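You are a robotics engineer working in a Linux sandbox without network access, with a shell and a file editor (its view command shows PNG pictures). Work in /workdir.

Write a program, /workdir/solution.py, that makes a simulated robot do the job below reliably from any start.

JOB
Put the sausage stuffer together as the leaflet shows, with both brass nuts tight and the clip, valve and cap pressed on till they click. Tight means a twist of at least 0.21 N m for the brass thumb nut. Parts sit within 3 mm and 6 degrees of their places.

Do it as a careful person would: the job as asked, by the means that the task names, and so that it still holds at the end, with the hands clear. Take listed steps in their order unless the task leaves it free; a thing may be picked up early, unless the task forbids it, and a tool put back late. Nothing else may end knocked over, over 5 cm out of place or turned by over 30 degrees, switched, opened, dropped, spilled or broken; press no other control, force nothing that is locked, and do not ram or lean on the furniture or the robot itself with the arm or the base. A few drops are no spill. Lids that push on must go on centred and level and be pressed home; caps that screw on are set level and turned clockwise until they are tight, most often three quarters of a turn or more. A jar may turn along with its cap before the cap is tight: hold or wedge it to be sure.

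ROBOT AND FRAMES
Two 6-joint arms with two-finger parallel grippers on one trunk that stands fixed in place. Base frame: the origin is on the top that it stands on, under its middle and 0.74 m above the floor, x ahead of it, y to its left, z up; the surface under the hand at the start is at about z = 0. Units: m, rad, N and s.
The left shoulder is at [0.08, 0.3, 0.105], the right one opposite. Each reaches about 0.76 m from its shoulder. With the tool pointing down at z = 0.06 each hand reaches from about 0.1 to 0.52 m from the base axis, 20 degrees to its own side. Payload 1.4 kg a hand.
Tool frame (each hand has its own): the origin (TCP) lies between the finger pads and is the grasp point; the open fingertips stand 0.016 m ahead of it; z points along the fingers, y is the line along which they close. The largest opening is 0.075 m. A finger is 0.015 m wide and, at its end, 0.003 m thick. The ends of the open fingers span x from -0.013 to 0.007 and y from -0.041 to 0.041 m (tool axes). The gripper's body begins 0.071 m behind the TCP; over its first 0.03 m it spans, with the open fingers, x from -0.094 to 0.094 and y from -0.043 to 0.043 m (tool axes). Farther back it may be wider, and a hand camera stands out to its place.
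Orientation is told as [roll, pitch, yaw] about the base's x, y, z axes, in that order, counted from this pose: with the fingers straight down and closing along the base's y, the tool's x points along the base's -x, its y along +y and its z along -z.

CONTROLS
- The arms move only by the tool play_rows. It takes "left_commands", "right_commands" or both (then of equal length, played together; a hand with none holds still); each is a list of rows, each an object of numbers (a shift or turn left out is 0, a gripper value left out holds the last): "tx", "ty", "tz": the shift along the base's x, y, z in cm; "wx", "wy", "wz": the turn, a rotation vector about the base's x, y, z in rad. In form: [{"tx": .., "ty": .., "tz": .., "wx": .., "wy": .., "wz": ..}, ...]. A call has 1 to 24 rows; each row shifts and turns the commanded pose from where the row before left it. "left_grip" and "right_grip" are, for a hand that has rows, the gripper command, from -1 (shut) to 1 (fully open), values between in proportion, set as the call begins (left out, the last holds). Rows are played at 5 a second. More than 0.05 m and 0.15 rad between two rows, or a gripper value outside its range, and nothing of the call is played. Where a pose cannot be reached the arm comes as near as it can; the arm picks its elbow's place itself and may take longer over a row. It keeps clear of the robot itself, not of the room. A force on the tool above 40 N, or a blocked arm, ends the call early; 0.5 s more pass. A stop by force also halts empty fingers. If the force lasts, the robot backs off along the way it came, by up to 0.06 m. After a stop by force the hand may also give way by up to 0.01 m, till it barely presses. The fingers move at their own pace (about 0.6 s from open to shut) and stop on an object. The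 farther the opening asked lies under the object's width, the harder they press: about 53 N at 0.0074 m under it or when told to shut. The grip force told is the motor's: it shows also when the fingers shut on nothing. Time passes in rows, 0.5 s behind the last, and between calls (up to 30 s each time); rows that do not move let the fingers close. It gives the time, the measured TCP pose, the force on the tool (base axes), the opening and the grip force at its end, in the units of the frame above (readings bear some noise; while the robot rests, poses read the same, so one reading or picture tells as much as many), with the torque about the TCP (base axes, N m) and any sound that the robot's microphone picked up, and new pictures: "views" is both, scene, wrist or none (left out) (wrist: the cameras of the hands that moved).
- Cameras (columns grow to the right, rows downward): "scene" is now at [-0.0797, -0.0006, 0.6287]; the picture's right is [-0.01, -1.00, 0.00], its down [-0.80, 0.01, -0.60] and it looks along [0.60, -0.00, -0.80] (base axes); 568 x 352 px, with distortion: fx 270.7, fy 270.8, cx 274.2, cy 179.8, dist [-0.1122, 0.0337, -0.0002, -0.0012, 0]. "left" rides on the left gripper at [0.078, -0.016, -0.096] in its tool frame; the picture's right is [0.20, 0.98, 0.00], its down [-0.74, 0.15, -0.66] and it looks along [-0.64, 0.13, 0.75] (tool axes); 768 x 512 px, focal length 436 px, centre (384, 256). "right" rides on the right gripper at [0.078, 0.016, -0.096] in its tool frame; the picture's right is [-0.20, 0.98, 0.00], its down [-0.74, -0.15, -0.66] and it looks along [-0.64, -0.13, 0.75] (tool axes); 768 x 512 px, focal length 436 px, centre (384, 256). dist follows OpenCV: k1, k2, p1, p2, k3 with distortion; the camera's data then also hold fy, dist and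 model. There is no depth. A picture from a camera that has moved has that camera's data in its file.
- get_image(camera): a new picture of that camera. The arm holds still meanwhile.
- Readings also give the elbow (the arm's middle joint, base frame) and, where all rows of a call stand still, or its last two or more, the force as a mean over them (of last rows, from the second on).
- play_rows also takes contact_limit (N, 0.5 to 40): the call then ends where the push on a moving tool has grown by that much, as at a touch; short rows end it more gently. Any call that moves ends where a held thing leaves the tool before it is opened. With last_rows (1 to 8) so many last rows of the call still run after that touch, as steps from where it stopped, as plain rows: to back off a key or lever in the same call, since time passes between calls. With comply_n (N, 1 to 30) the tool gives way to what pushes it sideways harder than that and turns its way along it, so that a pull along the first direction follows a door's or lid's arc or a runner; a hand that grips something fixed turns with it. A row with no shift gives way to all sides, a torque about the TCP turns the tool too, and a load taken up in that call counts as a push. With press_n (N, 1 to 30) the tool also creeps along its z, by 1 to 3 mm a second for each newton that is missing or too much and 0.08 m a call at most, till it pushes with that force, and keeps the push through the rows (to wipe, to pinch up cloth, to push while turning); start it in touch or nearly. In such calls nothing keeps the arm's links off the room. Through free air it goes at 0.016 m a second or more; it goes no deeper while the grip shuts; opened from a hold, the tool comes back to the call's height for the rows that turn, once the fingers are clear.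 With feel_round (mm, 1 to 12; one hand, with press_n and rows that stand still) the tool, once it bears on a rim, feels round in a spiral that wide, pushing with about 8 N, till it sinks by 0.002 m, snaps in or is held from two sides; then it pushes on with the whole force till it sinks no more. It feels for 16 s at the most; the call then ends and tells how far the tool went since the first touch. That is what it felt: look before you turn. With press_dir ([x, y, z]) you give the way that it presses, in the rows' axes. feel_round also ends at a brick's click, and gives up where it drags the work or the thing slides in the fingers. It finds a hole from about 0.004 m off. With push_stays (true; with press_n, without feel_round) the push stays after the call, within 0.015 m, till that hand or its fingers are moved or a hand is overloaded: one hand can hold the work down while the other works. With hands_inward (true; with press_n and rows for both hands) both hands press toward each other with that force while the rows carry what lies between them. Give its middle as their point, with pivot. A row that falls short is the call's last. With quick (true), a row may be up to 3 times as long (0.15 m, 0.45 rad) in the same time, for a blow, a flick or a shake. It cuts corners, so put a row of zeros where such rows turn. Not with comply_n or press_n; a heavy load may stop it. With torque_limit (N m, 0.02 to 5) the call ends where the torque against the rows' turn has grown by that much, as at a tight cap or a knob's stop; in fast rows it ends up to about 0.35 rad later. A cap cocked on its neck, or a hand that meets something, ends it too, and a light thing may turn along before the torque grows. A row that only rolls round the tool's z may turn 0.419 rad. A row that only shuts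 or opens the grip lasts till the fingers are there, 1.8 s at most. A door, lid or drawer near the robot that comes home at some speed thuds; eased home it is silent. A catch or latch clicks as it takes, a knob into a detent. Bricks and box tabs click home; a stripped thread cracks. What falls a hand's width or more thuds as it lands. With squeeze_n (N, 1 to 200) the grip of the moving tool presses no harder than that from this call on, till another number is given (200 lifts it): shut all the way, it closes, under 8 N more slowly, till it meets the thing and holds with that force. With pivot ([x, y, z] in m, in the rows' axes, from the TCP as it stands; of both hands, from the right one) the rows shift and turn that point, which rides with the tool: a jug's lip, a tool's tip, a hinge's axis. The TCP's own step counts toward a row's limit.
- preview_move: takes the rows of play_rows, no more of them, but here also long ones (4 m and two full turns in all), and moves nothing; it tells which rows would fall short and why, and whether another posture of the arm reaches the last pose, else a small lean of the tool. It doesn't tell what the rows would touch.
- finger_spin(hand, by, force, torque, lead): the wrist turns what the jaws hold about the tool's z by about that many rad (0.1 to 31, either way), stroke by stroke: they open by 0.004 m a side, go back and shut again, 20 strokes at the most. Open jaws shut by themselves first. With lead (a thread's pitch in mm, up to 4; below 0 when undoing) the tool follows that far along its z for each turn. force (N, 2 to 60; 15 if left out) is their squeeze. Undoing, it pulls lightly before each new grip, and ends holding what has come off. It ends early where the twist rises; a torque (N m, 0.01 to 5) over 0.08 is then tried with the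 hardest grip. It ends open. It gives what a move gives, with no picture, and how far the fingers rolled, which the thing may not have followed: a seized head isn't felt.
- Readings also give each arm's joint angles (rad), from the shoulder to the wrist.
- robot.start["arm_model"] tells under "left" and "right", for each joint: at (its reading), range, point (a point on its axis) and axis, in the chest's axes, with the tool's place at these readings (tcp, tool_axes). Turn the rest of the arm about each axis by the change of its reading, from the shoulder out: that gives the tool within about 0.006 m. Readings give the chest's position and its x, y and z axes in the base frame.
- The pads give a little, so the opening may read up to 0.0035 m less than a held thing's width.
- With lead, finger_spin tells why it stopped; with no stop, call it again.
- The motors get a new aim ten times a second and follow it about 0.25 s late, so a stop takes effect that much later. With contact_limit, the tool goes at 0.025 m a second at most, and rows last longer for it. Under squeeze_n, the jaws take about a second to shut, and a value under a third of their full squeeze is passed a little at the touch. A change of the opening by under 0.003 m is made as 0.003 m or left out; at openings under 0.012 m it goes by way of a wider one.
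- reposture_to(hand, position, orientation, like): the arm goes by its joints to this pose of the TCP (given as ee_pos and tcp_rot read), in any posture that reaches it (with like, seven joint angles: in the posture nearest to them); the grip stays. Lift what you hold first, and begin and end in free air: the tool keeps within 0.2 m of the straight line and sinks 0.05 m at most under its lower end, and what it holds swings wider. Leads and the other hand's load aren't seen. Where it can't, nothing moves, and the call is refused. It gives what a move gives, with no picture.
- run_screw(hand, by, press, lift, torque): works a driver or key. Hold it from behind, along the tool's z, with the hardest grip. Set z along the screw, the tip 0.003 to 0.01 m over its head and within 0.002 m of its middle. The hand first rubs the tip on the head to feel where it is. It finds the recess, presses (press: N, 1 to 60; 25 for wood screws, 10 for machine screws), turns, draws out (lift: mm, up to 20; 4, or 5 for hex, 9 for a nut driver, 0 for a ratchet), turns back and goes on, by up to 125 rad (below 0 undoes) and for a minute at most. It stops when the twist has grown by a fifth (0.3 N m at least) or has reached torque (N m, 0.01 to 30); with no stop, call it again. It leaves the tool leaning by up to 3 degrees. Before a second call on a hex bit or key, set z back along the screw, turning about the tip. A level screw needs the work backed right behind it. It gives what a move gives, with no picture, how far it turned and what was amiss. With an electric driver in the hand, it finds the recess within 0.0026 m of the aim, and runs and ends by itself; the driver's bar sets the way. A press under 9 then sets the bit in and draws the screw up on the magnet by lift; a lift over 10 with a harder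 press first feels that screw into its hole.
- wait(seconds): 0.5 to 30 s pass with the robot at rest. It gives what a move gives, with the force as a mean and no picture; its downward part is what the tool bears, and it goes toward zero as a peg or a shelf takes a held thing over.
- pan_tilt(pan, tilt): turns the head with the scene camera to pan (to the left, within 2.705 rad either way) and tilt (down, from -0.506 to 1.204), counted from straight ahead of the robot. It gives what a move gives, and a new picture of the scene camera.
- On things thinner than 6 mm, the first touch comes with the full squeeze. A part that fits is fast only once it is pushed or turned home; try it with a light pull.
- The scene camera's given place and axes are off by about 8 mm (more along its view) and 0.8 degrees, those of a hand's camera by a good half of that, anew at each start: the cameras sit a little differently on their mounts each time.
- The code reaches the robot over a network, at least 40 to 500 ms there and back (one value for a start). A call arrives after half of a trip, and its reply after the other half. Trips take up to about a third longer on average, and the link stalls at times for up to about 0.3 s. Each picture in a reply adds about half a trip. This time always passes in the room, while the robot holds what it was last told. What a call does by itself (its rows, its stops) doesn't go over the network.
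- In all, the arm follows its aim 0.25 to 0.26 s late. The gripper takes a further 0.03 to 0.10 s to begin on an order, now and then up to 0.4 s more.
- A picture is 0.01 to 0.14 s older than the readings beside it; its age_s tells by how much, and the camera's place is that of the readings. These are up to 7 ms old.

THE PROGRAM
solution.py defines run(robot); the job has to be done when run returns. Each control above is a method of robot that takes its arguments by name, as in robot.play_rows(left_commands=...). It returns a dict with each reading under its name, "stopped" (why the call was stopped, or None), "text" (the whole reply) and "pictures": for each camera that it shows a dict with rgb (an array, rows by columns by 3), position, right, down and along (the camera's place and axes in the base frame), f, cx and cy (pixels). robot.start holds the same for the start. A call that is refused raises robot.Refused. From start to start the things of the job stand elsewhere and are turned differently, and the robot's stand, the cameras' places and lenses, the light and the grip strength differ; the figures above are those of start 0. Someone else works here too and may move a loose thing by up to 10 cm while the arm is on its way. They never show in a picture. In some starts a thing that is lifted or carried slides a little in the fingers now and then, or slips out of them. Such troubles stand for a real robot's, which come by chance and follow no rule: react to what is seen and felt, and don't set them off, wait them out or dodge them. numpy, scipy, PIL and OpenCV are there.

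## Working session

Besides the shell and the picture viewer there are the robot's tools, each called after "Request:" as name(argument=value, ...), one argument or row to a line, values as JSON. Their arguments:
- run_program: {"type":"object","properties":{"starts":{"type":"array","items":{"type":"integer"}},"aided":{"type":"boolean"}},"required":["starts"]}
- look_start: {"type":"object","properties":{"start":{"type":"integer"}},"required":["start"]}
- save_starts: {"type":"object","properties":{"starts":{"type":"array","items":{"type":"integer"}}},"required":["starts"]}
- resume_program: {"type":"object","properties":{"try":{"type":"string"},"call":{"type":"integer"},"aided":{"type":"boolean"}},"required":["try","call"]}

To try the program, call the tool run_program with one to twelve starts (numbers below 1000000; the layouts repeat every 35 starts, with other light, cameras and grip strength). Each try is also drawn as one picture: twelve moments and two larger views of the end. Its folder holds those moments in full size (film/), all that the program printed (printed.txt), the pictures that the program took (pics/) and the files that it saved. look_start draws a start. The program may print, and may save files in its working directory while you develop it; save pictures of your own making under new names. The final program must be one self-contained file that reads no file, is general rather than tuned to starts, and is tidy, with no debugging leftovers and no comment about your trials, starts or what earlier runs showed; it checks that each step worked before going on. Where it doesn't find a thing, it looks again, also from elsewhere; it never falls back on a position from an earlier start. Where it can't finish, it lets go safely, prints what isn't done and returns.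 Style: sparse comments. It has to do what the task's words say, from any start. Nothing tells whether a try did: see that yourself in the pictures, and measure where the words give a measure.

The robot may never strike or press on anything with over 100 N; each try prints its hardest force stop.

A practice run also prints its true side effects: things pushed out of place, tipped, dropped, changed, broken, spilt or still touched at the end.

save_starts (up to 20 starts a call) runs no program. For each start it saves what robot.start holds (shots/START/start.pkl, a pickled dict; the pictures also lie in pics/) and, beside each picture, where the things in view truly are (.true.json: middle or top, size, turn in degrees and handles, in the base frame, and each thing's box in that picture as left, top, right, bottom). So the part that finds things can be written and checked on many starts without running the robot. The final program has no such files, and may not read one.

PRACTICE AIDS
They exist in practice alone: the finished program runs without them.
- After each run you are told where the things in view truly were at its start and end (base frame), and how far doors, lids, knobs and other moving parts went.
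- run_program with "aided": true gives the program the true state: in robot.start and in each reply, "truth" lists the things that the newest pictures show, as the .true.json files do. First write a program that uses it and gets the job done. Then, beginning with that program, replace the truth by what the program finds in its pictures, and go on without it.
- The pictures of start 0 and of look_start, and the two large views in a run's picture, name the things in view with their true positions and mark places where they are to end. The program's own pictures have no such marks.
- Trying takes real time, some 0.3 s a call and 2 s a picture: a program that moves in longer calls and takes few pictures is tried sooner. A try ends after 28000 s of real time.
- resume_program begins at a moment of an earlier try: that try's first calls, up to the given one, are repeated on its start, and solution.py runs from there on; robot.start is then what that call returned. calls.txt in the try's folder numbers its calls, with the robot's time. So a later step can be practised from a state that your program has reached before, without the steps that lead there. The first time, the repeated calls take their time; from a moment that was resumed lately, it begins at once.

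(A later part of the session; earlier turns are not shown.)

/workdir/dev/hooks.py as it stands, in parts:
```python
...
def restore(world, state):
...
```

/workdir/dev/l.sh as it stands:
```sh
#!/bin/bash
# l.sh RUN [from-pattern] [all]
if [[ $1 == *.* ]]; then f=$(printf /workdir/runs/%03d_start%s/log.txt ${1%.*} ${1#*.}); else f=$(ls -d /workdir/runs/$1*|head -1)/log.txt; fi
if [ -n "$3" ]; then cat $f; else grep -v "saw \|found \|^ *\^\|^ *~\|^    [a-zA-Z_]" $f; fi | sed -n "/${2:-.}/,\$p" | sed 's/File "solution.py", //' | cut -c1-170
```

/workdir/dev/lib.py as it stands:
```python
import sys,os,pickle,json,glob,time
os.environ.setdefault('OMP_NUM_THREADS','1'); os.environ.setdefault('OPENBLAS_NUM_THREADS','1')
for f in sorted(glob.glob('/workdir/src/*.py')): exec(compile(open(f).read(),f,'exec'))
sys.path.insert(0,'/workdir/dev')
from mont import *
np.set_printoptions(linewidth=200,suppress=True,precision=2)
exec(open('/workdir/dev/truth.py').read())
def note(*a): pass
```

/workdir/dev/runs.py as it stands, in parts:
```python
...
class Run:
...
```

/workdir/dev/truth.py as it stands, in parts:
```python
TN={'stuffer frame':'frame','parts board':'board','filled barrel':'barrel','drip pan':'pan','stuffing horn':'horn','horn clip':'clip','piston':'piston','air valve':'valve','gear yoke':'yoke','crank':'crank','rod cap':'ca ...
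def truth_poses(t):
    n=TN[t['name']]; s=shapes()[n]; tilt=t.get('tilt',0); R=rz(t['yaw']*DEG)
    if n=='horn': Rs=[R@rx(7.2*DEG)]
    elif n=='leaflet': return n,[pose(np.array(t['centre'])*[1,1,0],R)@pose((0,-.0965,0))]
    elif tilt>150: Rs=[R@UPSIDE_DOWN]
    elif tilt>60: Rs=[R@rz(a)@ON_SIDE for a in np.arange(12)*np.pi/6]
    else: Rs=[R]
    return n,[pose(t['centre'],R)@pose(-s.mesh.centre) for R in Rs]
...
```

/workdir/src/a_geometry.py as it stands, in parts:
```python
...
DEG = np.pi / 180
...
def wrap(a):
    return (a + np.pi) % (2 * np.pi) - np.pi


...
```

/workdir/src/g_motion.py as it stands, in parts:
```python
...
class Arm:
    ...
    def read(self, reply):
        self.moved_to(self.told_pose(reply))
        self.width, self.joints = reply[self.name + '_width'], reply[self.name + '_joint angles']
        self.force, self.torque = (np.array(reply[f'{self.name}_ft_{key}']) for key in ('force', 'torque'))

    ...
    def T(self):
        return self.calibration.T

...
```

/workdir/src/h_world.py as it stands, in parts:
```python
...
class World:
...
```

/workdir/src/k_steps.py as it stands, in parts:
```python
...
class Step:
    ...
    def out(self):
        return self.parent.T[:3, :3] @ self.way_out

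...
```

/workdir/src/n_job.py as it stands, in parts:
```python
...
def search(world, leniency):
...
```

View /tmp/m.png

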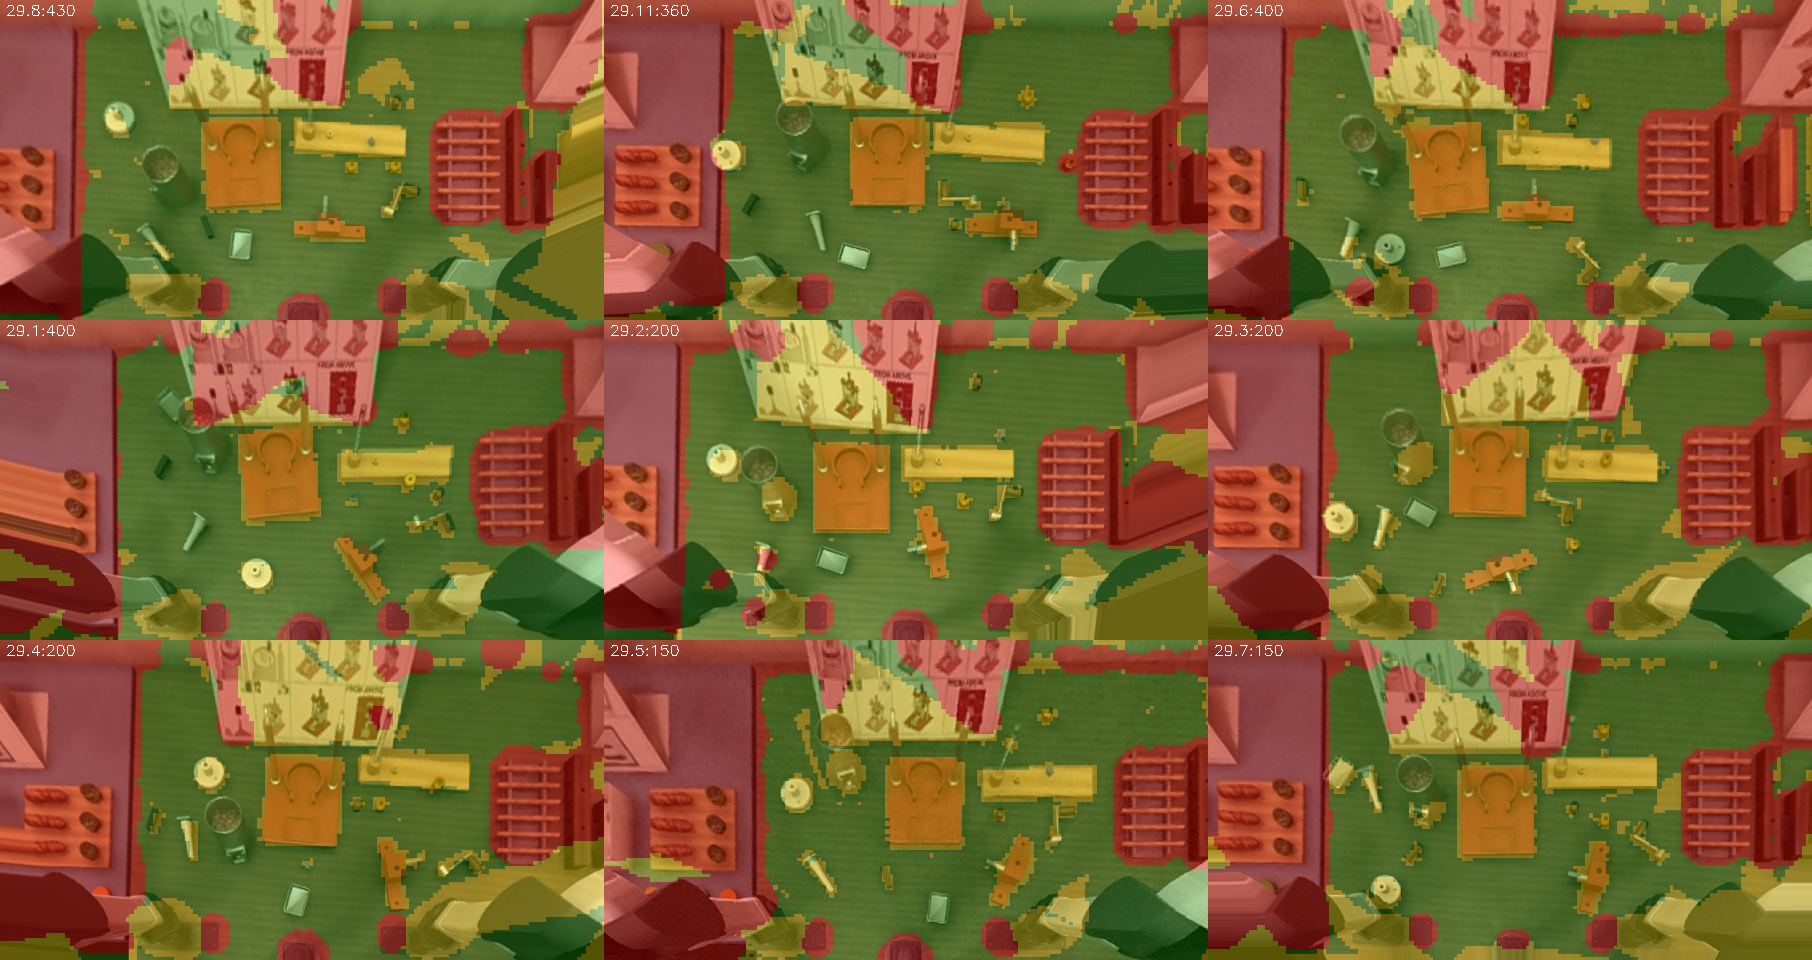

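```bash
cd /workdir && dev/l.sh 29.9 "= barrel" | awk '{n=substr($1,2)+0} n<=440' | grep -v "reply: stopped in row.*changed" | cut -c1-110 | head -120
```

```text
#122 294s ===== barrel
#123 294s move barrel left False
#130 310s pick barrel [-0.4 0.3 0.1 | 0.4 0.0 0.9] opening 22.20
#132 315s pick barrel [-0.5 0.3 0.1 | 0.4 -0.0 0.9] opening 22.20
#135 321s at grasp [-0.2  -0.07 -0.47]
#136 322s width 3.10 2.20
#150 346s look barrel [0.8 0.1 18.6 | 0.3 -0.3 0.2]
#153 349s look barrel [-0.7 -1.4 15.8 | 0.1 0.0 0.3]
#157 353s look barrel [-1.0 -1.7 13.0 | 0.2 0.2 0.3]
#157 353s probe True in by -0.99
#160 355s look barrel [0.4 -1.1 17.4 | -0.0 -0.4 0.2]
#163 358s look barrel [-2.0 -3.1 12.9 | -0.4 0.2 -0.1]
#167 362s look barrel [-0.1 -1.2 16.2 | 0.4 -0.7 -0.1]
#167 362s probe True in by -4.17
#171 366s look barrel [0.6 -0.6 21.0 | 0.0 -0.3 -0.1]
#174 369s look barrel [-1.2 -2.5 13.0 | -0.5 0.3 -0.1]
#178 373s look barrel [-0.9 -2.2 12.9 | 0.1 -0.2 -0.0]
#178 373s probe True in by -0.91
#179 391s    reply: the left tool went since the first touch: [0.0006, 0.0001, -0.0004]
#182 392s look barrel [-2.1 -0.8 13.1 | 0.7 0.2 0.4]
#182 392s felt [-2.1 -0.8 13.1 | 0.7 0.2 0.4]
#186 396s look barrel [-2.6 -2.4 16.4 | -0.4 0.4 -0.0]
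#189 399s look barrel [-0.5 -0.5 13.0 | -0.0 0.3 0.0]
#193 403s look barrel [-0.5 -0.3 13.1 | 0.5 -0.1 0.0]
#193 403s probe True in by -1.11
#197 407s look barrel [0.7 -0.2 21.3 | 0.1 -0.5 -0.1]
#200 410s look barrel [-0.6 -1.5 13.2 | -0.2 0.2 -0.1]
#204 413s look barrel [-0.7 -1.4 12.8 | -0.1 0.1 -0.1]
#204 413s probe True in by -0.76
#207 416s look barrel [-0.3 0.6 20.5 | 0.2 -0.4 0.1]
#210 419s look barrel [-2.1 -1.7 12.6 | -0.3 0.6 0.1]
#214 422s look barrel [-2.3 -1.8 12.6 | -0.3 0.6 0.1]
#214 422s probe True in by -0.58
#215 441s    reply: the left tool went since the first touch: [0.0008, -0.0002, -0.0003]
#218 442s look barrel [-2.1 2.0 13.5 | 0.8 1.0 0.7]
#218 442s felt [-2.1 2.0 13.5 | 0.8 1.0 0.7]
#219 445s TROUBLE the barrel does not go in
#229 465s put down [ 0.71 -0.4   0.88]
#238 483s inspect barrel left
#239 483s       MISSED barrel sup 0.34 col 0.34 len 1846 sur 12.7  
#239 483s LOST barrel
#239 483s       cand barrel sup 0.22 col 1.00 len 110 sur 0.1 shown 0.01 apart 0.63 [433.95 -30.8   67.8 ]
#241 487s search [0.41 0.11 0.  ] left
#242 487s       cand barrel sup 0.38 col 0.55 len 1293 sur 0.8 shown 0.89 apart 0.91 [455.39 137.33  47.86]
#242 487s       cand barrel sup 0.31 col 0.83 len 276 sur 0.3 shown 0.31 apart 0.99 [590.94 -92.57  47.6 ]
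#242 487s       cand barrel sup 0.22 col 0.17 len 717 sur 0.3 shown 0.54 apart 1.00 [441.25 -52.76  47.45]
#242 487s       cand barrel sup 0.16 col 0.30 len 1129 sur 0.3 shown 0.51 apart 1.00 [432.   -31.91  75.29]
#245 501s search [0.46 0.14 0.  ] left
#246 501s       cand barrel sup 0.61 col 0.76 len 1608 sur 8.2 shown 0.94 apart 0.97 [457.5  136.89  45.65]
#246 501s       cand barrel sup 0.21 col 0.32 len 400 sur 0.4 shown 0.44 apart 1.00 [ 546.48 -159.88   47.45]
#246 501s       cand barrel sup 0.37 col 0.94 len 79 sur 0.1 shown 0.07 apart 1.00 [ 622.36 -101.4    47.43]
#246 501s       cand barrel sup 0.20 col 0.00 len 239 sur 0.8 shown 0.25 apart 1.00 [435.48 -35.75  62.9 ]
#246 501s FOUND barrel [457.55 138.04  47.43] sup 0.61 col 0.76 len 1608 sur 8.2 0
#249 516s inspect barrel left
#250 516s move barrel left False
#254 522s pick barrel [0.2 -0.5 -0.1 | 0.1 0.0 0.2] opening 30.20
#256 524s pick barrel [1.1 -0.4 -0.8 | -1.3 0.0 -1.4] opening 30.20
#260 530s at grasp [ 2.27 -0.26  0.11]
#261 532s width 3.10 2.20
#274 553s look barrel [1.4 -1.8 18.1 | -0.3 -0.1 -0.2]
#277 556s look barrel [0.4 -1.0 12.1 | 0.0 0.1 -0.2]
#281 559s look barrel [-0.3 -1.2 8.3 | 0.1 0.2 -0.3]
#281 559s probe True in by 3.65
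#285 563s look barrel [0.6 0.9 -0.3 | 0.2 -0.2 -0.1]
#285 563s slid True
#289 569s look barrel [0.7 1.3 -0.3 | 0.3 0.0 -0.7]
#289 569s ===== horn
#290 569s move horn left False
#297 583s pick horn [-0.4 -0.1 0.4 | 0.1 -0.1 0.2] opening 31.00
#299 586s pick horn [-0.7 0.2 0.8 | 0.2 -0.1 0.2] opening 31.00
#301 590s at grasp [ 0.29  0.51 -0.86]
#302 591s width 19.80 21
#316 610s look horn [-0.8 -0.4 39.7 | -0.2 0.2 0.0]
#319 613s look horn [0.4 -0.9 36.7 | 0.0 0.2 -0.2]
#322 616s look horn [-0.6 -0.0 29.5 | 0.2 -0.3 -0.0]
#322 616s probe False in by 4.53
#325 621s       MISSED clip sup 0.36 col 0.73 len 143 sur 0.0  
#325 621s look horn [-0.2 -0.3 -0.7 | 0.1 -0.1 0.0]
#325 621s slid False
#329 627s look horn [-0.1 -0.5 -0.8 | 0.4 -0.9 0.1]
#329 627s ===== clip
#330 627s move clip left True
#336 641s pick clip [0.2 -0.5 0.0 | -0.0 0.0 0.3] opening 66.00
#338 645s pick clip [0.1 -0.3 0.0 | -0.0 0.1 0.2] opening 66.00
#340 649s at grasp [-0.38 -0.11 -0.99]
#341 650s width 51.20 52
#348 661s put down [-0.47  0.34 -0.09]
#351 665s       MISSED barrel sup 0.00 col 0.00 len 0 sur 0.0  
#352 665s move clip left False
#356 671s pick clip [0.4 -0.1 -0.1 | 0.1 -0.2 0.1] opening 66.00
#358 675s pick clip [0.2 -0.2 0.1 | 0.1 -0.7 -0.1] opening 66.00
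#361 680s at grasp [ 0.78  0.45 -0.63]
#362 681s width 51.20 52
#376 700s look clip [0.7 -0.4 17.0 | 0.2 -0.3 -0.1]
#379 703s look clip [-0.9 0.0 12.3 | 0.2 -0.2 0.0]
#383 708s look clip [0.8 1.4 10.7 | 0.6 -0.3 0.0]
#383 708s probe True in by -1.82
#387 711s look clip [0.3 0.6 17.3 | 0.2 0.0 0.2]
#390 714s look clip [-1.0 0.1 12.0 | 0.1 0.2 0.2]
#394 718s look clip [-1.0 1.3 9.1 | 0.1 0.1 0.1]
#394 718s probe True in by -0.18
#397 720s look clip [0.4 0.5 15.3 | 0.1 -0.0 -0.0]
#400 723s look clip [-0.7 -0.5 11.8 | -0.1 0.0 0.1]
#404 727s look clip [-2.0 -0.3 9.1 | 0.6 0.5 -0.1]
#404 727s probe True in by -0.25
#405 745s    reply: the left tool went since the first touch: [0.0002, -0.0003, -0.002]
#407 746s       MISSED barrel sup 0.28 col 0.26 len 1545 sur 4.5  
#407 746s       MISSED horn sup 0.21 col 0.76 len 773 sur 0.8  
#408 746s look clip [-0.2 1.3 7.0 | 4.1 -3.6 0.1]
#408 746s felt [-0.2 1.3 7.0 | 4.1 -3.6 0.1]
#410 749s       MISSED barrel sup 0.27 col 0.21 len 1508 sur 2.0  
#410 749s       MISSED horn sup 0.27 col 0.78 len 574 sur 3.4  
#411 749s look clip [0.2 1.0 16.5 | 0.0 -0.3 0.1]
#413 752s       MISSED frame sup 0.67 col 0.66 len 2395 sur 34.3  
#413 752s       MISSED barrel sup 0.30 col 0.21 len 1492 sur 28.2  
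#413 752s       MISSED horn sup 0.29 col 0.77 len 610 sur 5.9  
#414 752s look clip [-1.6 -0.2 11.3 | -0.1 0.4 0.3]
#417 756s       MISSED barrel sup 0.22 col 0.21 len 1487 sur 1.5  
#417 756s       MISSED horn sup 0.26 col 0.79 len 626 sur 0.2  
#418 756s look clip [-2.6 0.2 8.7 | -0.0 0.8 0.2]
```

```bash
cd /workdir && cat > /tmp/p.py <<'E'
exec(open('/workdir/dev/runs.py').read())
for n in sys.argv[1:]:
    R=Run(n); out=[]; tr={}; last=None
    txt=open(R.d+'/log.txt').read(); lo=int(re.search(r'#(\d+) \d+s ===== piston',txt)[1]); hi=int(re.search(r'#(\d+) \d+s ===== yoke',txt)[1])
    for c,name,kw,r in R.log:
        for t in r.get('truth') or []: tr[TN.get(t['name'])]=t
        if lo<c and c in R.looks and any(TN.get(t['name'])=='piston' for t in r['truth']):
            st=R.looks[c][4]; w=World(R) if last is None else w; restore(w,dict(st,P=None)); 
            yaw=lambda T:np.arctan2(T[1,0],T[0,0])
            F,P=truth_poses(tr['frame'])[1][0],truth_poses(tr['piston'])[1][0]
            a,b=wrap(yaw(P)-yaw(F))/DEG,wrap(yaw(w['piston'].T)-yaw(w['frame'].T))/DEG
            bb=wrap(yaw(truth_poses(tr['barrel'])[1][0])-yaw(F))/DEG
            s='%d%s z%d %.0f/%.0f/b%.0f'%(c,R.looks[c][1][0],tr['piston']['centre'][2]*1e3,a,b,bb)
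            if last is None or abs(a-last[0])>0.9 or abs(b-last[1])>1.5 or abs(tr['piston']['centre'][2]-last[2])>0.01: out.append(s); last=a,b,tr['piston']['centre'][2]
    print(n,'; '.join(out))
E
python3 /tmp/p.py 29.1 29.2 29.5 29.6 29.8 29.10 29.11
```

```text
29.1 351l z18 46/45/b1; 359l z46 46/45/b1; 364l z142 2/1/b1; 374l z130 2/-0/b1; 378l z127 5/0/b1; 391l z106 5/1/b1; 400l z106 6/1/b1; 437r z106 5/1/b1; 440r z106 6/1/b2; 447r z108 8/1/b2; 452l z106 8/7/b2
29.2 408l z18 93/93/b1; 415l z43 93/93/b1; 420l z142 5/1/b1; 428l z130 5/1/b1; 434l z107 5/1/b1; 440l z106 6/1/b1; 487r z106 6/3/b1; 496r z106 4/4/b1; 500r z108 5/4/b1; 507r z106 4/4/b1; 520r z107 -1/2/b1; 529r z106 1/3/b1; 533r z106 2/6/b2; 571l z106 2/4/b2
29.5 273l z18 -70/-70/b0; 281l z44 -70/-70/b0; 286l z143 -1/-0/b0; 292l z134 0/0/b0; 298l z121 0/0/b0; 301l z106 0/-0/b0; 306l z106 -1/-1/b0; 375r z106 0/-1/b1; 378r z109 2/-3/b1; 381r z106 2/1/b1; 388r z107 3/-4/b1; 389l z106 2/-4/b1; 391r z106 3/2/b1; 395r z106 4/2/b1; 399r z106 5/2/b1; 402r z106 9/2/b1; 412r z106 6/3/b-1
29.6 328l z18 1/1/b1; 336l z46 1/2/b1; 339l z47 53/53/b1; 344l z18 53/53/b1; 356l z46 53/51/b1; 361l z139 2/2/b1; 372r z129 2/1/b1; 377l z106 2/1/b1; 454r z107 5/1/b1; 458r z106 9/1/b1; 464r z106 8/1/b1; 475r z106 9/1/b2
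29.8 388l z18 60/60/b-2; 395l z42 60/60/b-2; 400l z142 -1/-1/b-2; 406l z134 0/-0/b-2; 409l z131 -1/-1/b-2; 416l z116 -1/-1/b-2; 419l z106 -1/-1/b-2; 541l z106 1/-1/b-2; 545l z106 2/-0/b-2; 552l z106 4/-0/b-2; 565l z106 3/-0/b-1; 566r z106 4/-0/b-1; 569l z106 2/-0/b-2
29.10 294l z18 11/11/b2; 302l z45 11/10/b2; 307l z141 3/2/b2; 313l z135 2/2/b2; 319l z121 2/2/b2; 322l z107 2/2/b2; 328l z106 3/3/b2; 388r z106 7/2/b2; 391r z106 9/2/b2; 397r z106 8/2/b2; 400r z106 9/2/b2; 411r z106 8/2/b2; 416r z106 6/3/b2
29.11 318l z18 -57/-57/b2; 325l z45 -57/-57/b2; 330l z142 2/2/b2; 339l z131 2/2/b2; 345l z108 2/2/b2; 430r z106 4/1/b2; 434r z106 0/1/b2
```

```bash
cd /workdir && cat dev/sub.py; dev/l.sh 29.9 "= rod" | grep -v "reply: stopped in row.*changed" | cut -c1-120 | grep -v MISSED | head -75
```

```text
def sub(p,*pairs):
    p='/workdir/'+(p if '/' in p else 'src/'+p); s=open(p).read()
    for a,b in zip(pairs[::2],pairs[1::2]):
        assert s.count(a)==1,(p,a,s.count(a)); s=s.replace(a,b)
    open(p,'w').write(s)
def between(p,a,b,new):
    p='/workdir/'+(p if '/' in p else 'src/'+p); s=open(p).read(); i=s.index(a); j=s.index(b,i) if b else len(s)
    open(p,'w').write(s[:i]+new+s[j:])
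#1099 2028s ===== rod
#1100 2028s move rod right False
#1104 2032s pick rod [0.3 0.1 -0.2 | 0.0 -0.0 -0.0] opening 32.00
#1106 2035s pick rod [0.5 0.3 -0.4 | 0.0 -0.0 -0.0] opening 32.00
#1111 2042s at grasp [-0.33  0.43 -0.68]
#1112 2043s width 10.90 12
#1125 2062s look rod [-4.6 6.4 94.0 | 1.5 1.4 -0.0]
#1128 2064s look rod [-0.8 2.8 95.0 | 0.7 0.2 -0.0]
#1132 2068s look rod [2.6 -2.1 85.0 | -0.5 -0.6 -0.0]
#1132 2068s probe True in by 4.44
#1137 2077s look rod [-4.9 5.7 22.5 | 2.4 1.9 0.0]
#1137 2077s slid True
#1141 2080s look rod [-3.6 4.4 23.3 | 1.9 1.3 0.0]
#1141 2080s slid True
#1147 2090s look rod [3.4 -7.4 95.0 | -1.5 -1.1 0.0]
#1150 2093s look rod [2.4 -1.6 89.1 | -0.6 -0.4 -0.0]
#1154 2096s look rod [2.7 -1.4 91.4 | -0.6 -0.6 -0.0]
#1154 2096s probe True in by -1.94
#1158 2099s look rod [0.6 -1.5 93.7 | -0.3 -0.3 0.0]
#1161 2102s look rod [1.4 -0.2 92.2 | -0.3 -0.1 -0.0]
#1165 2105s look rod [0.5 0.8 92.9 | -0.1 0.0 0.0]
#1165 2105s probe True in by -3.37
#1169 2108s look rod [-0.9 2.0 98.5 | 0.4 0.2 0.0]
#1172 2111s look rod [1.3 0.2 89.9 | -0.3 -0.4 -0.0]
#1175 2114s look rod [1.3 -1.1 81.7 | -0.4 -0.6 0.0]
#1175 2114s probe False in by 7.75
#1179 2122s look rod [-1.7 1.8 22.7 | 0.7 0.6 -0.0]
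#1179 2122s slid True
#1183 2125s look rod [-2.2 2.3 22.5 | 1.0 0.7 -0.0]
#1183 2125s slid True
#1187 2130s look rod [0.0 0.9 22.4 | 0.2 -1.2 -0.0]
#1188 2130s move rod right False
#1191 2137s TROUBLE a pose is out of reach
#1192 2137s move rod right False
#1193 2137s TROUBLE a pose is out of reach
#1194 2137s move rod right False
#1195 2137s TROUBLE a pose is out of reach
#1196 2137s move rod right False
#1197 2137s TROUBLE a pose is out of reach
#1198 2137s move rod right False
#1199 2137s TROUBLE a pose is out of reach
#1200 2137s move rod right False
#1201 2137s TROUBLE a pose is out of reach
#1201 2137s Traceback (most recent call last):
  line 2794, in run
  line 2614, in run
  line 2761, in do_step
  line 2596, in do_step
  line 2586, in advance
  line 2123, in grasp
  line 2100, in reach_round
  line 2010, in travel
  line 1044, in allowed
  line 975, in within_limits
<run_path>.Trouble: a pose is out of reach
```

```bash
cd /workdir && dev/l.sh 29.9 "= rod" all | awk '{n=substr($1,2)+0} n>=1113 && n<=1137' | cut -c1-130; cat dev/o.py; python3 dev/o.py 29.9 1124:rod 1125:rod 1131:rod 1132:rod 1136:rod 1137:rod
```

```text
#1114 2046s       saw rod sup 0.56 col 0.39 len 461 sur 2.1  [0.2 -4.2 -0.5 | -1.8 -0.0 0.0]
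#1119 2055s       saw rod sup 0.48 col 0.51 len 441 sur 0.1  [-0.1 0.5 0.2 | 0.2 0.1 0.0]
#1124 2062s       saw rod sup 0.52 col 0.50 len 443 sur 0.1  [-0.1 0.7 0.0 | 0.4 0.0 0.0]
#1125 2062s       saw yoke sup 0.70 col 0.71 len 672 sur 1.4  [0.0 0.0 -0.0 | -0.0 -0.0 -0.0]
#1125 2062s       saw rod sup 0.52 col 0.77 len 374 sur 4.5  [-0.7 5.9 -0.9 | 2.2 0.4 -0.0]
#1125 2062s look rod [-4.6 6.4 94.0 | 1.5 1.4 -0.0]
#1127 2064s       saw rod sup 0.45 col 0.56 len 440 sur 0.9  [0.1 0.0 -0.2 | 0.2 -0.0 -0.0]
#1128 2064s       saw yoke sup 0.71 col 0.75 len 669 sur 1.1  [0.0 0.0 -0.0 | -0.0 -0.0 -0.0]
#1128 2064s       saw rod sup 0.44 col 0.80 len 350 sur 0.3  [0.1 -0.1 0.1 | -0.1 0.0 -0.0]
#1128 2064s look rod [-0.8 2.8 95.0 | 0.7 0.2 -0.0]
#1129 2067s    reply: stopped in row 4 (right hand): the force on the tool changed by as much as was asked
#1131 2068s       saw rod sup 0.44 col 0.52 len 452 sur 1.2  [0.2 -0.6 -0.3 | -0.1 -0.1 -0.0]
#1132 2068s       saw yoke sup 0.70 col 0.74 len 658 sur 0.9  [0.0 0.0 -0.0 | -0.0 -0.0 -0.0]
#1132 2068s       saw rod sup 0.51 col 0.74 len 342 sur 0.4  [0.3 0.3 -0.1 | 0.0 0.0 -0.0]
#1132 2068s look rod [2.6 -2.1 85.0 | -0.5 -0.6 -0.0]
#1132 2068s probe True in by 4.44
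#1134 2076s    reply: stopped in row 6 (right hand): the force on the tool changed by as much as was asked
#1136 2077s       saw yoke sup 0.84 col 0.73 len 598 sur 2.2  [0.0 0.0 0.0 | -0.0 0.0 0.0]
#1136 2077s       saw rod sup 0.41 col 0.52 len 326 sur 2.2  [0.1 -0.2 0.1 | -0.0 -0.1 0.0]
#1137 2077s       saw yoke sup 0.68 col 0.72 len 650 sur 0.6  [0.0 0.0 -0.0 | 0.0 -0.0 -0.0]
#1137 2077s       saw rod sup 0.44 col 0.66 len 169 sur 1.6  [0.2 -1.4 0.1 | -0.4 -0.1 -0.0]
#1137 2077s look rod [-4.9 5.7 22.5 | 2.4 1.9 0.0]
#1137 2077s slid True
exec(open('/workdir/dev/runs.py').read())
R=Run(sys.argv[1]); ims=[]; lab=[]
for a in sys.argv[2:]:
    c,*k=a.split(':'); k=k[0].split(',') if k else None; plain=c.endswith('p'); full=c.endswith('f'); c=int(c.rstrip('pf'))
    ims.append(R.overlay(c,k,(640,430),full=full,plain=plain)); lab.append(a)
mont(ims,min(3,len(ims)) if len(ims)!=4 else 2,labels=lab)
```

View /tmp/m.png

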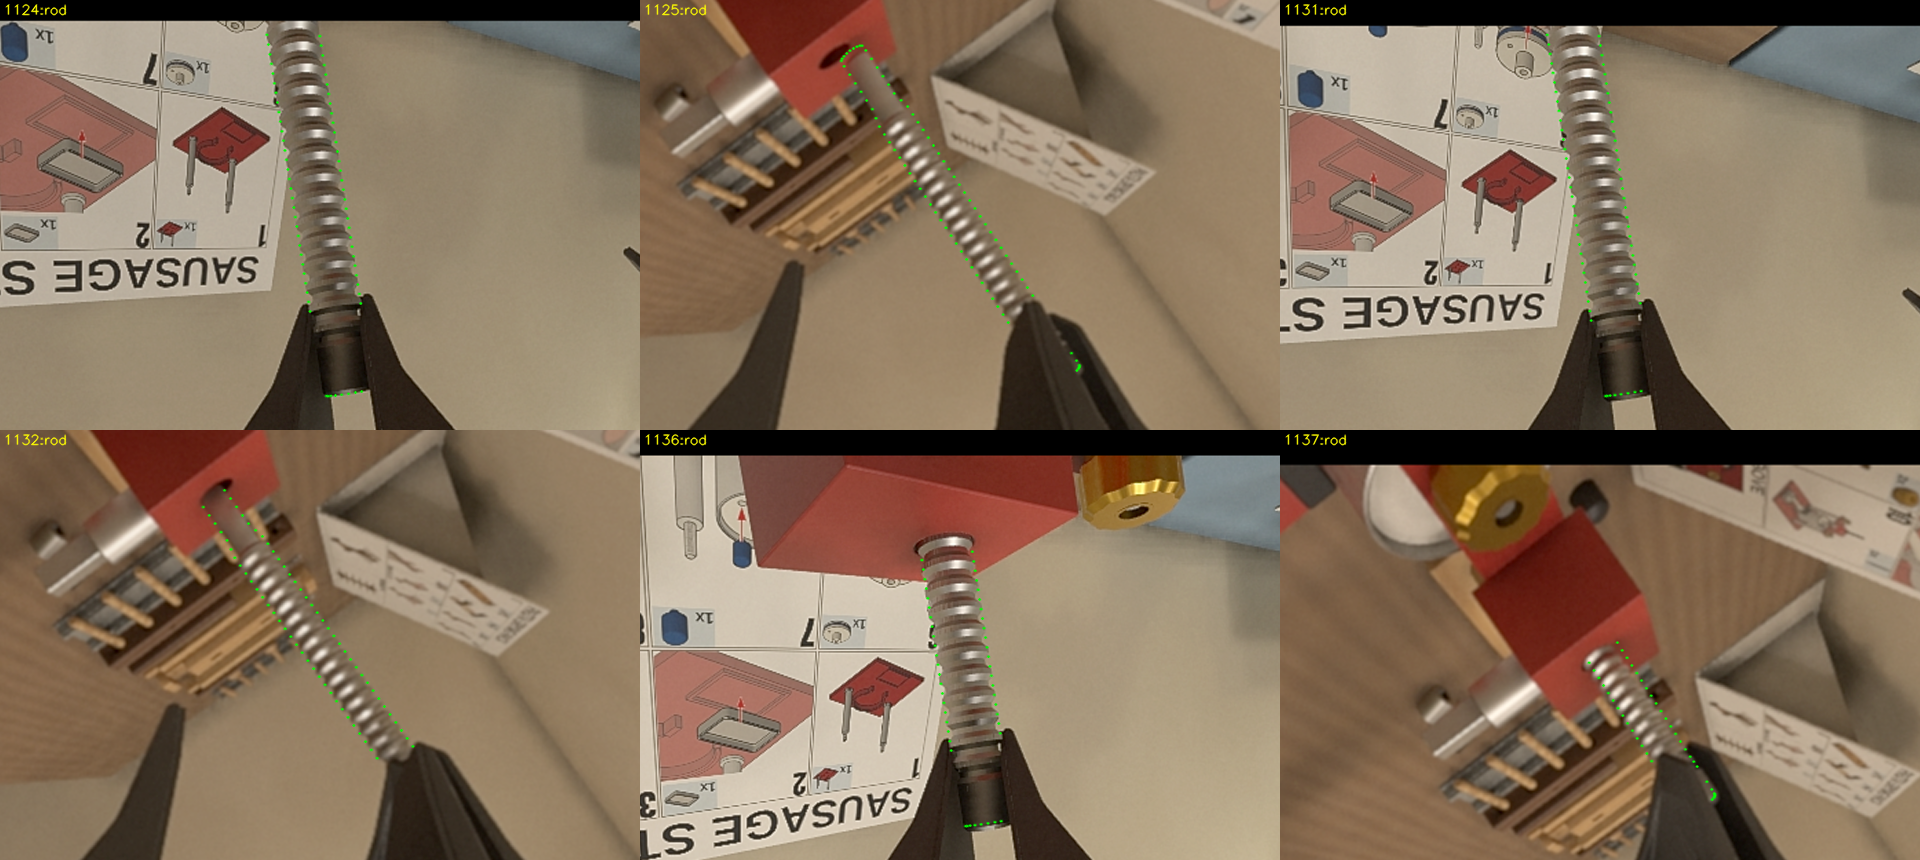

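```bash
cd /workdir; ls; wc -l src/*.py; cat src/g_motion.py
```

```text
build.py
dev
pics
runs
shots
solution.py
src
start0
tab.py
   241 src/a_geometry.py
   140 src/b_shapes.py
   116 src/d_arm.py
   159 src/e_filter.py
   306 src/f_vision.py
   165 src/g_motion.py
   274 src/h_world.py
   210 src/i_find.py
   333 src/j_plan.py
    71 src/k_steps.py
   440 src/m_handle.py
   177 src/n_job.py
  2632 total


# ---------------------------------------------------------------- moving an arm

TOOL_DOWN = np.diag([-1.0, 1, -1])
ROW_KEYS = ('tx', 'ty', 'tz', 'wx', 'wy', 'wz')
JOINT_WEIGHT = np.array([1.0, 1.0, 0.8, 0.5, 0.45, 0.3])
# By how much each joint trails its aim, how much that varies, and how far a load pulls it off (rad)
FRICTION = np.array([1.0, 2.0, 3.0, 8.5, 5.5, 7.0]) * 1e-3
SCATTER = np.array([1.0, 2.5, 3.0, 3.5, 2.5, 3.0]) * 1e-3
DROOP = np.array([1, 6, 10, 30, 20, 10]) * 1e-3
STIFFNESS = np.array([250, 300, 300, 30, 22, 12])


class Trouble(Exception):
    pass


class Missing(Trouble):
    def __init__(self, body):
        super().__init__(f'the {body.kind} is not where it was')
        self.body = body


def within_limits(q):
    if np.maximum(LOW - q, q - HIGH).max() > 0.12:
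        raise Trouble('a pose is out of reach')
    return np.clip(q, LOW + 0.005, HIGH - 0.005)


class Arm:
    """Drives one soft arm so that its true tool, as calibrated, follows poses in the base frame."""

    def __init__(self, world, name, start):
        self.world, self.name, self.side = world, name, 1 if name == 'left' else -1
        self.calibration = Calibration(world.belief, self.side, inverse(self.side, self.told_pose(start)))
        self.read(start)
        self.told_mount = inv(self.told_pose(start)) @ Picture(start['pictures'][name]).told
        self.camera = Node(world.belief, self.told_mount, spread(4.5, 0.3), self.calibration)
        self.aim, self.bias, self.doubt = self.q, np.zeros(6), SCATTER ** 2
        self.held, self.grasped, self.held_width, self.table_tone = None, None, 0, None
        self.barred, self.crowded = [], []

    def told_pose(self, reply):
        roll, pitch, yaw = reply[self.name + '_tcp_rot']
        return pose(reply[self.name + '_ee_pos'], rz(yaw) @ ry(pitch) @ rx(roll) @ TOOL_DOWN)

    def moved_to(self, told):
        self.calibration.moved_to(inverse(self.side, told))

    def read(self, reply):
        self.moved_to(self.told_pose(reply))
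        self.width, self.joints = reply[self.name + '_width'], reply[self.name + '_joint angles']
        self.force, self.torque = (np.array(reply[f'{self.name}_ft_{key}']) for key in ('force', 'torque'))

    @property
    def q(self):
        return self.calibration.q

    @property
    def T(self):
        return self.calibration.T

    @property
    def angles(self):
        return inverse(self.side, self.T)

    @property
    def gap_mm(self):
        return round(self.width / MM)

    @property
    def empty(self):
        return self.width < min(0.45 * self.held_width, 4 * MM)

    def play(self, aims, **options):
        """Sends joint aims as rows; gives the reason if the robot stopped early."""
        poses = [forward(self.side, self.aim)]
        for q in aims:
            poses += line(poses[-1], forward(self.side, q), 0.048, 0.145)
        for k in range(0, len(poses) - 1, 24):
            reply = self.world.call('play_rows', **self.rows(poses[k:k + 25]), **options)
            stopped = reply['stopped'] or ('a row fell short' if 'out of reach' in reply['text'] else None)
            if stopped or 'press_n' in options:
                self.relax()
                return stopped
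        self.aim = aims[-1]
        return None

    def rows(self, poses):
        steps = [np.r_[100 * (B[:3, 3] - A[:3, 3]), rotvec(B[:3, :3] @ A[:3, :3].T)] for A, B in zip(poses, poses[1:])]
        return {self.name + '_commands': [dict(zip(ROW_KEYS, step.round(5).tolist())) for step in steps]}

    def allowed(self, poses):
        """Asks the robot's guard against self-collision about a way, and remembers the posture that it bars."""
        poses = np.array(poses)[np.unique(np.linspace(len(poses) - 1, 0, 24).round().astype(int))]
        aims = within_limits(np.array([self.aim] + [self.calibration.reading_for(T) + self.bias for T in poses]))
        verdict = self.world.call('preview_move', **self.rows(forward(self.side, aims)))['text']
        short = re.search(r'\(row (\d+)', verdict)
        if short:
            note('barred', self.name, verdict[:200])
            postures = self.crowded if 'other arm' in verdict else self.barred
            postures.append(inverse(self.side, poses[int(short[1]) - 1]))
        return not short

    def relax(self):
        """Puts the aim, which a stop or a press leaves unknown, where the arm is."""
        self.aim = np.clip(self.q + self.bias, LOW + 0.005, HIGH - 0.005)
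        T = forward(self.side, self.aim)
        R = T[:3, :3] @ TOOL_DOWN
        angles = np.arctan2(R[2, 1], R[2, 2]), -np.arcsin(R[2, 0]), np.arctan2(R[1, 0], R[0, 0])
        try:
            self.world.call('reposture_to', hand=self.name, position=T[:3, 3].tolist(),
                            orientation=np.array(angles).tolist(), like=self.joints)
        except Trouble as trouble:
            note('RELAX', trouble)
            self.doubt = self.doubt + DROOP ** 2

    def follow(self, poses, **options):
        return self.steer([self.calibration.reading_for(T) for T in poses], **options)

    def steer(self, readings, rest=2, wait=0, free=True, **options):
        """Moves through free air, leading each joint by its friction and learning its lasting error."""
        aims, start, last = [], self.q, self.q
        lead = np.clip(self.aim - self.q - self.bias, -FRICTION, FRICTION)
        for q in readings:
            lead = lead + (FRICTION * np.sign(q - last) - lead) * np.minimum(abs(q - last) / 0.001, 1)
            aims.append(within_limits(q + self.bias + lead))
            last = q
        stopped = self.play([self.aim] * wait + aims + aims[-1:] * rest, **options)
        if free and not stopped:
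            self.doubt = self.doubt + (0.35 * SCATTER) ** 2 + (DROOP * min(norm(self.q - start), 0.5)) ** 2
            gain = self.doubt / (self.doubt + SCATTER ** 2 + FRICTION ** 2 * (abs(self.q - start) < SCATTER))
            self.bias += gain * (self.aim - self.q - lead - self.bias)
            self.doubt *= 1 - gain
        return stopped

    def glide(self, goal, step=0.012, **options):
        return self.follow(line(self.T, goal, step), **options)

    def miss(self, goal, point):
        return apply(goal, point) - apply(self.T, point)

    def settle(self, goal, point=np.zeros(3), within=0.7 * MM, tries=4, **options):
        for _ in range(tries):
            if norm(self.miss(goal, point)) < within and norm(twist_between(self.T, goal)[3:]) < 0.8 * DEG:
                break
            if self.glide(goal, **options):
                break

    def lean(self, base, force, point):
        """Offsets the aim so that the joints' springs push a point of the tool with a force, and no other way."""
        points, axes, T = chain(self.side, self.q)
        aim = base + np.cross(axes, apply(T, point) - points[:6]) @ force / STIFFNESS
        return self.play([np.clip(q, LOW + 0.005, HIGH - 0.005) for q in ((self.aim + aim) / 2, aim, aim, aim)])

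    def jaws(self, opening, squeeze=200):
        return {'squeeze_n': squeeze, self.name + '_grip': 2 * min(opening / FULL_OPENING, 1) - 1}

    def grip(self, opening, squeeze=200):
        self.play([self.aim], **self.jaws(opening, squeeze))

    def changed_load(self):
        self.calibration.shake(0.7)
        self.doubt = self.doubt + DROOP ** 2
```

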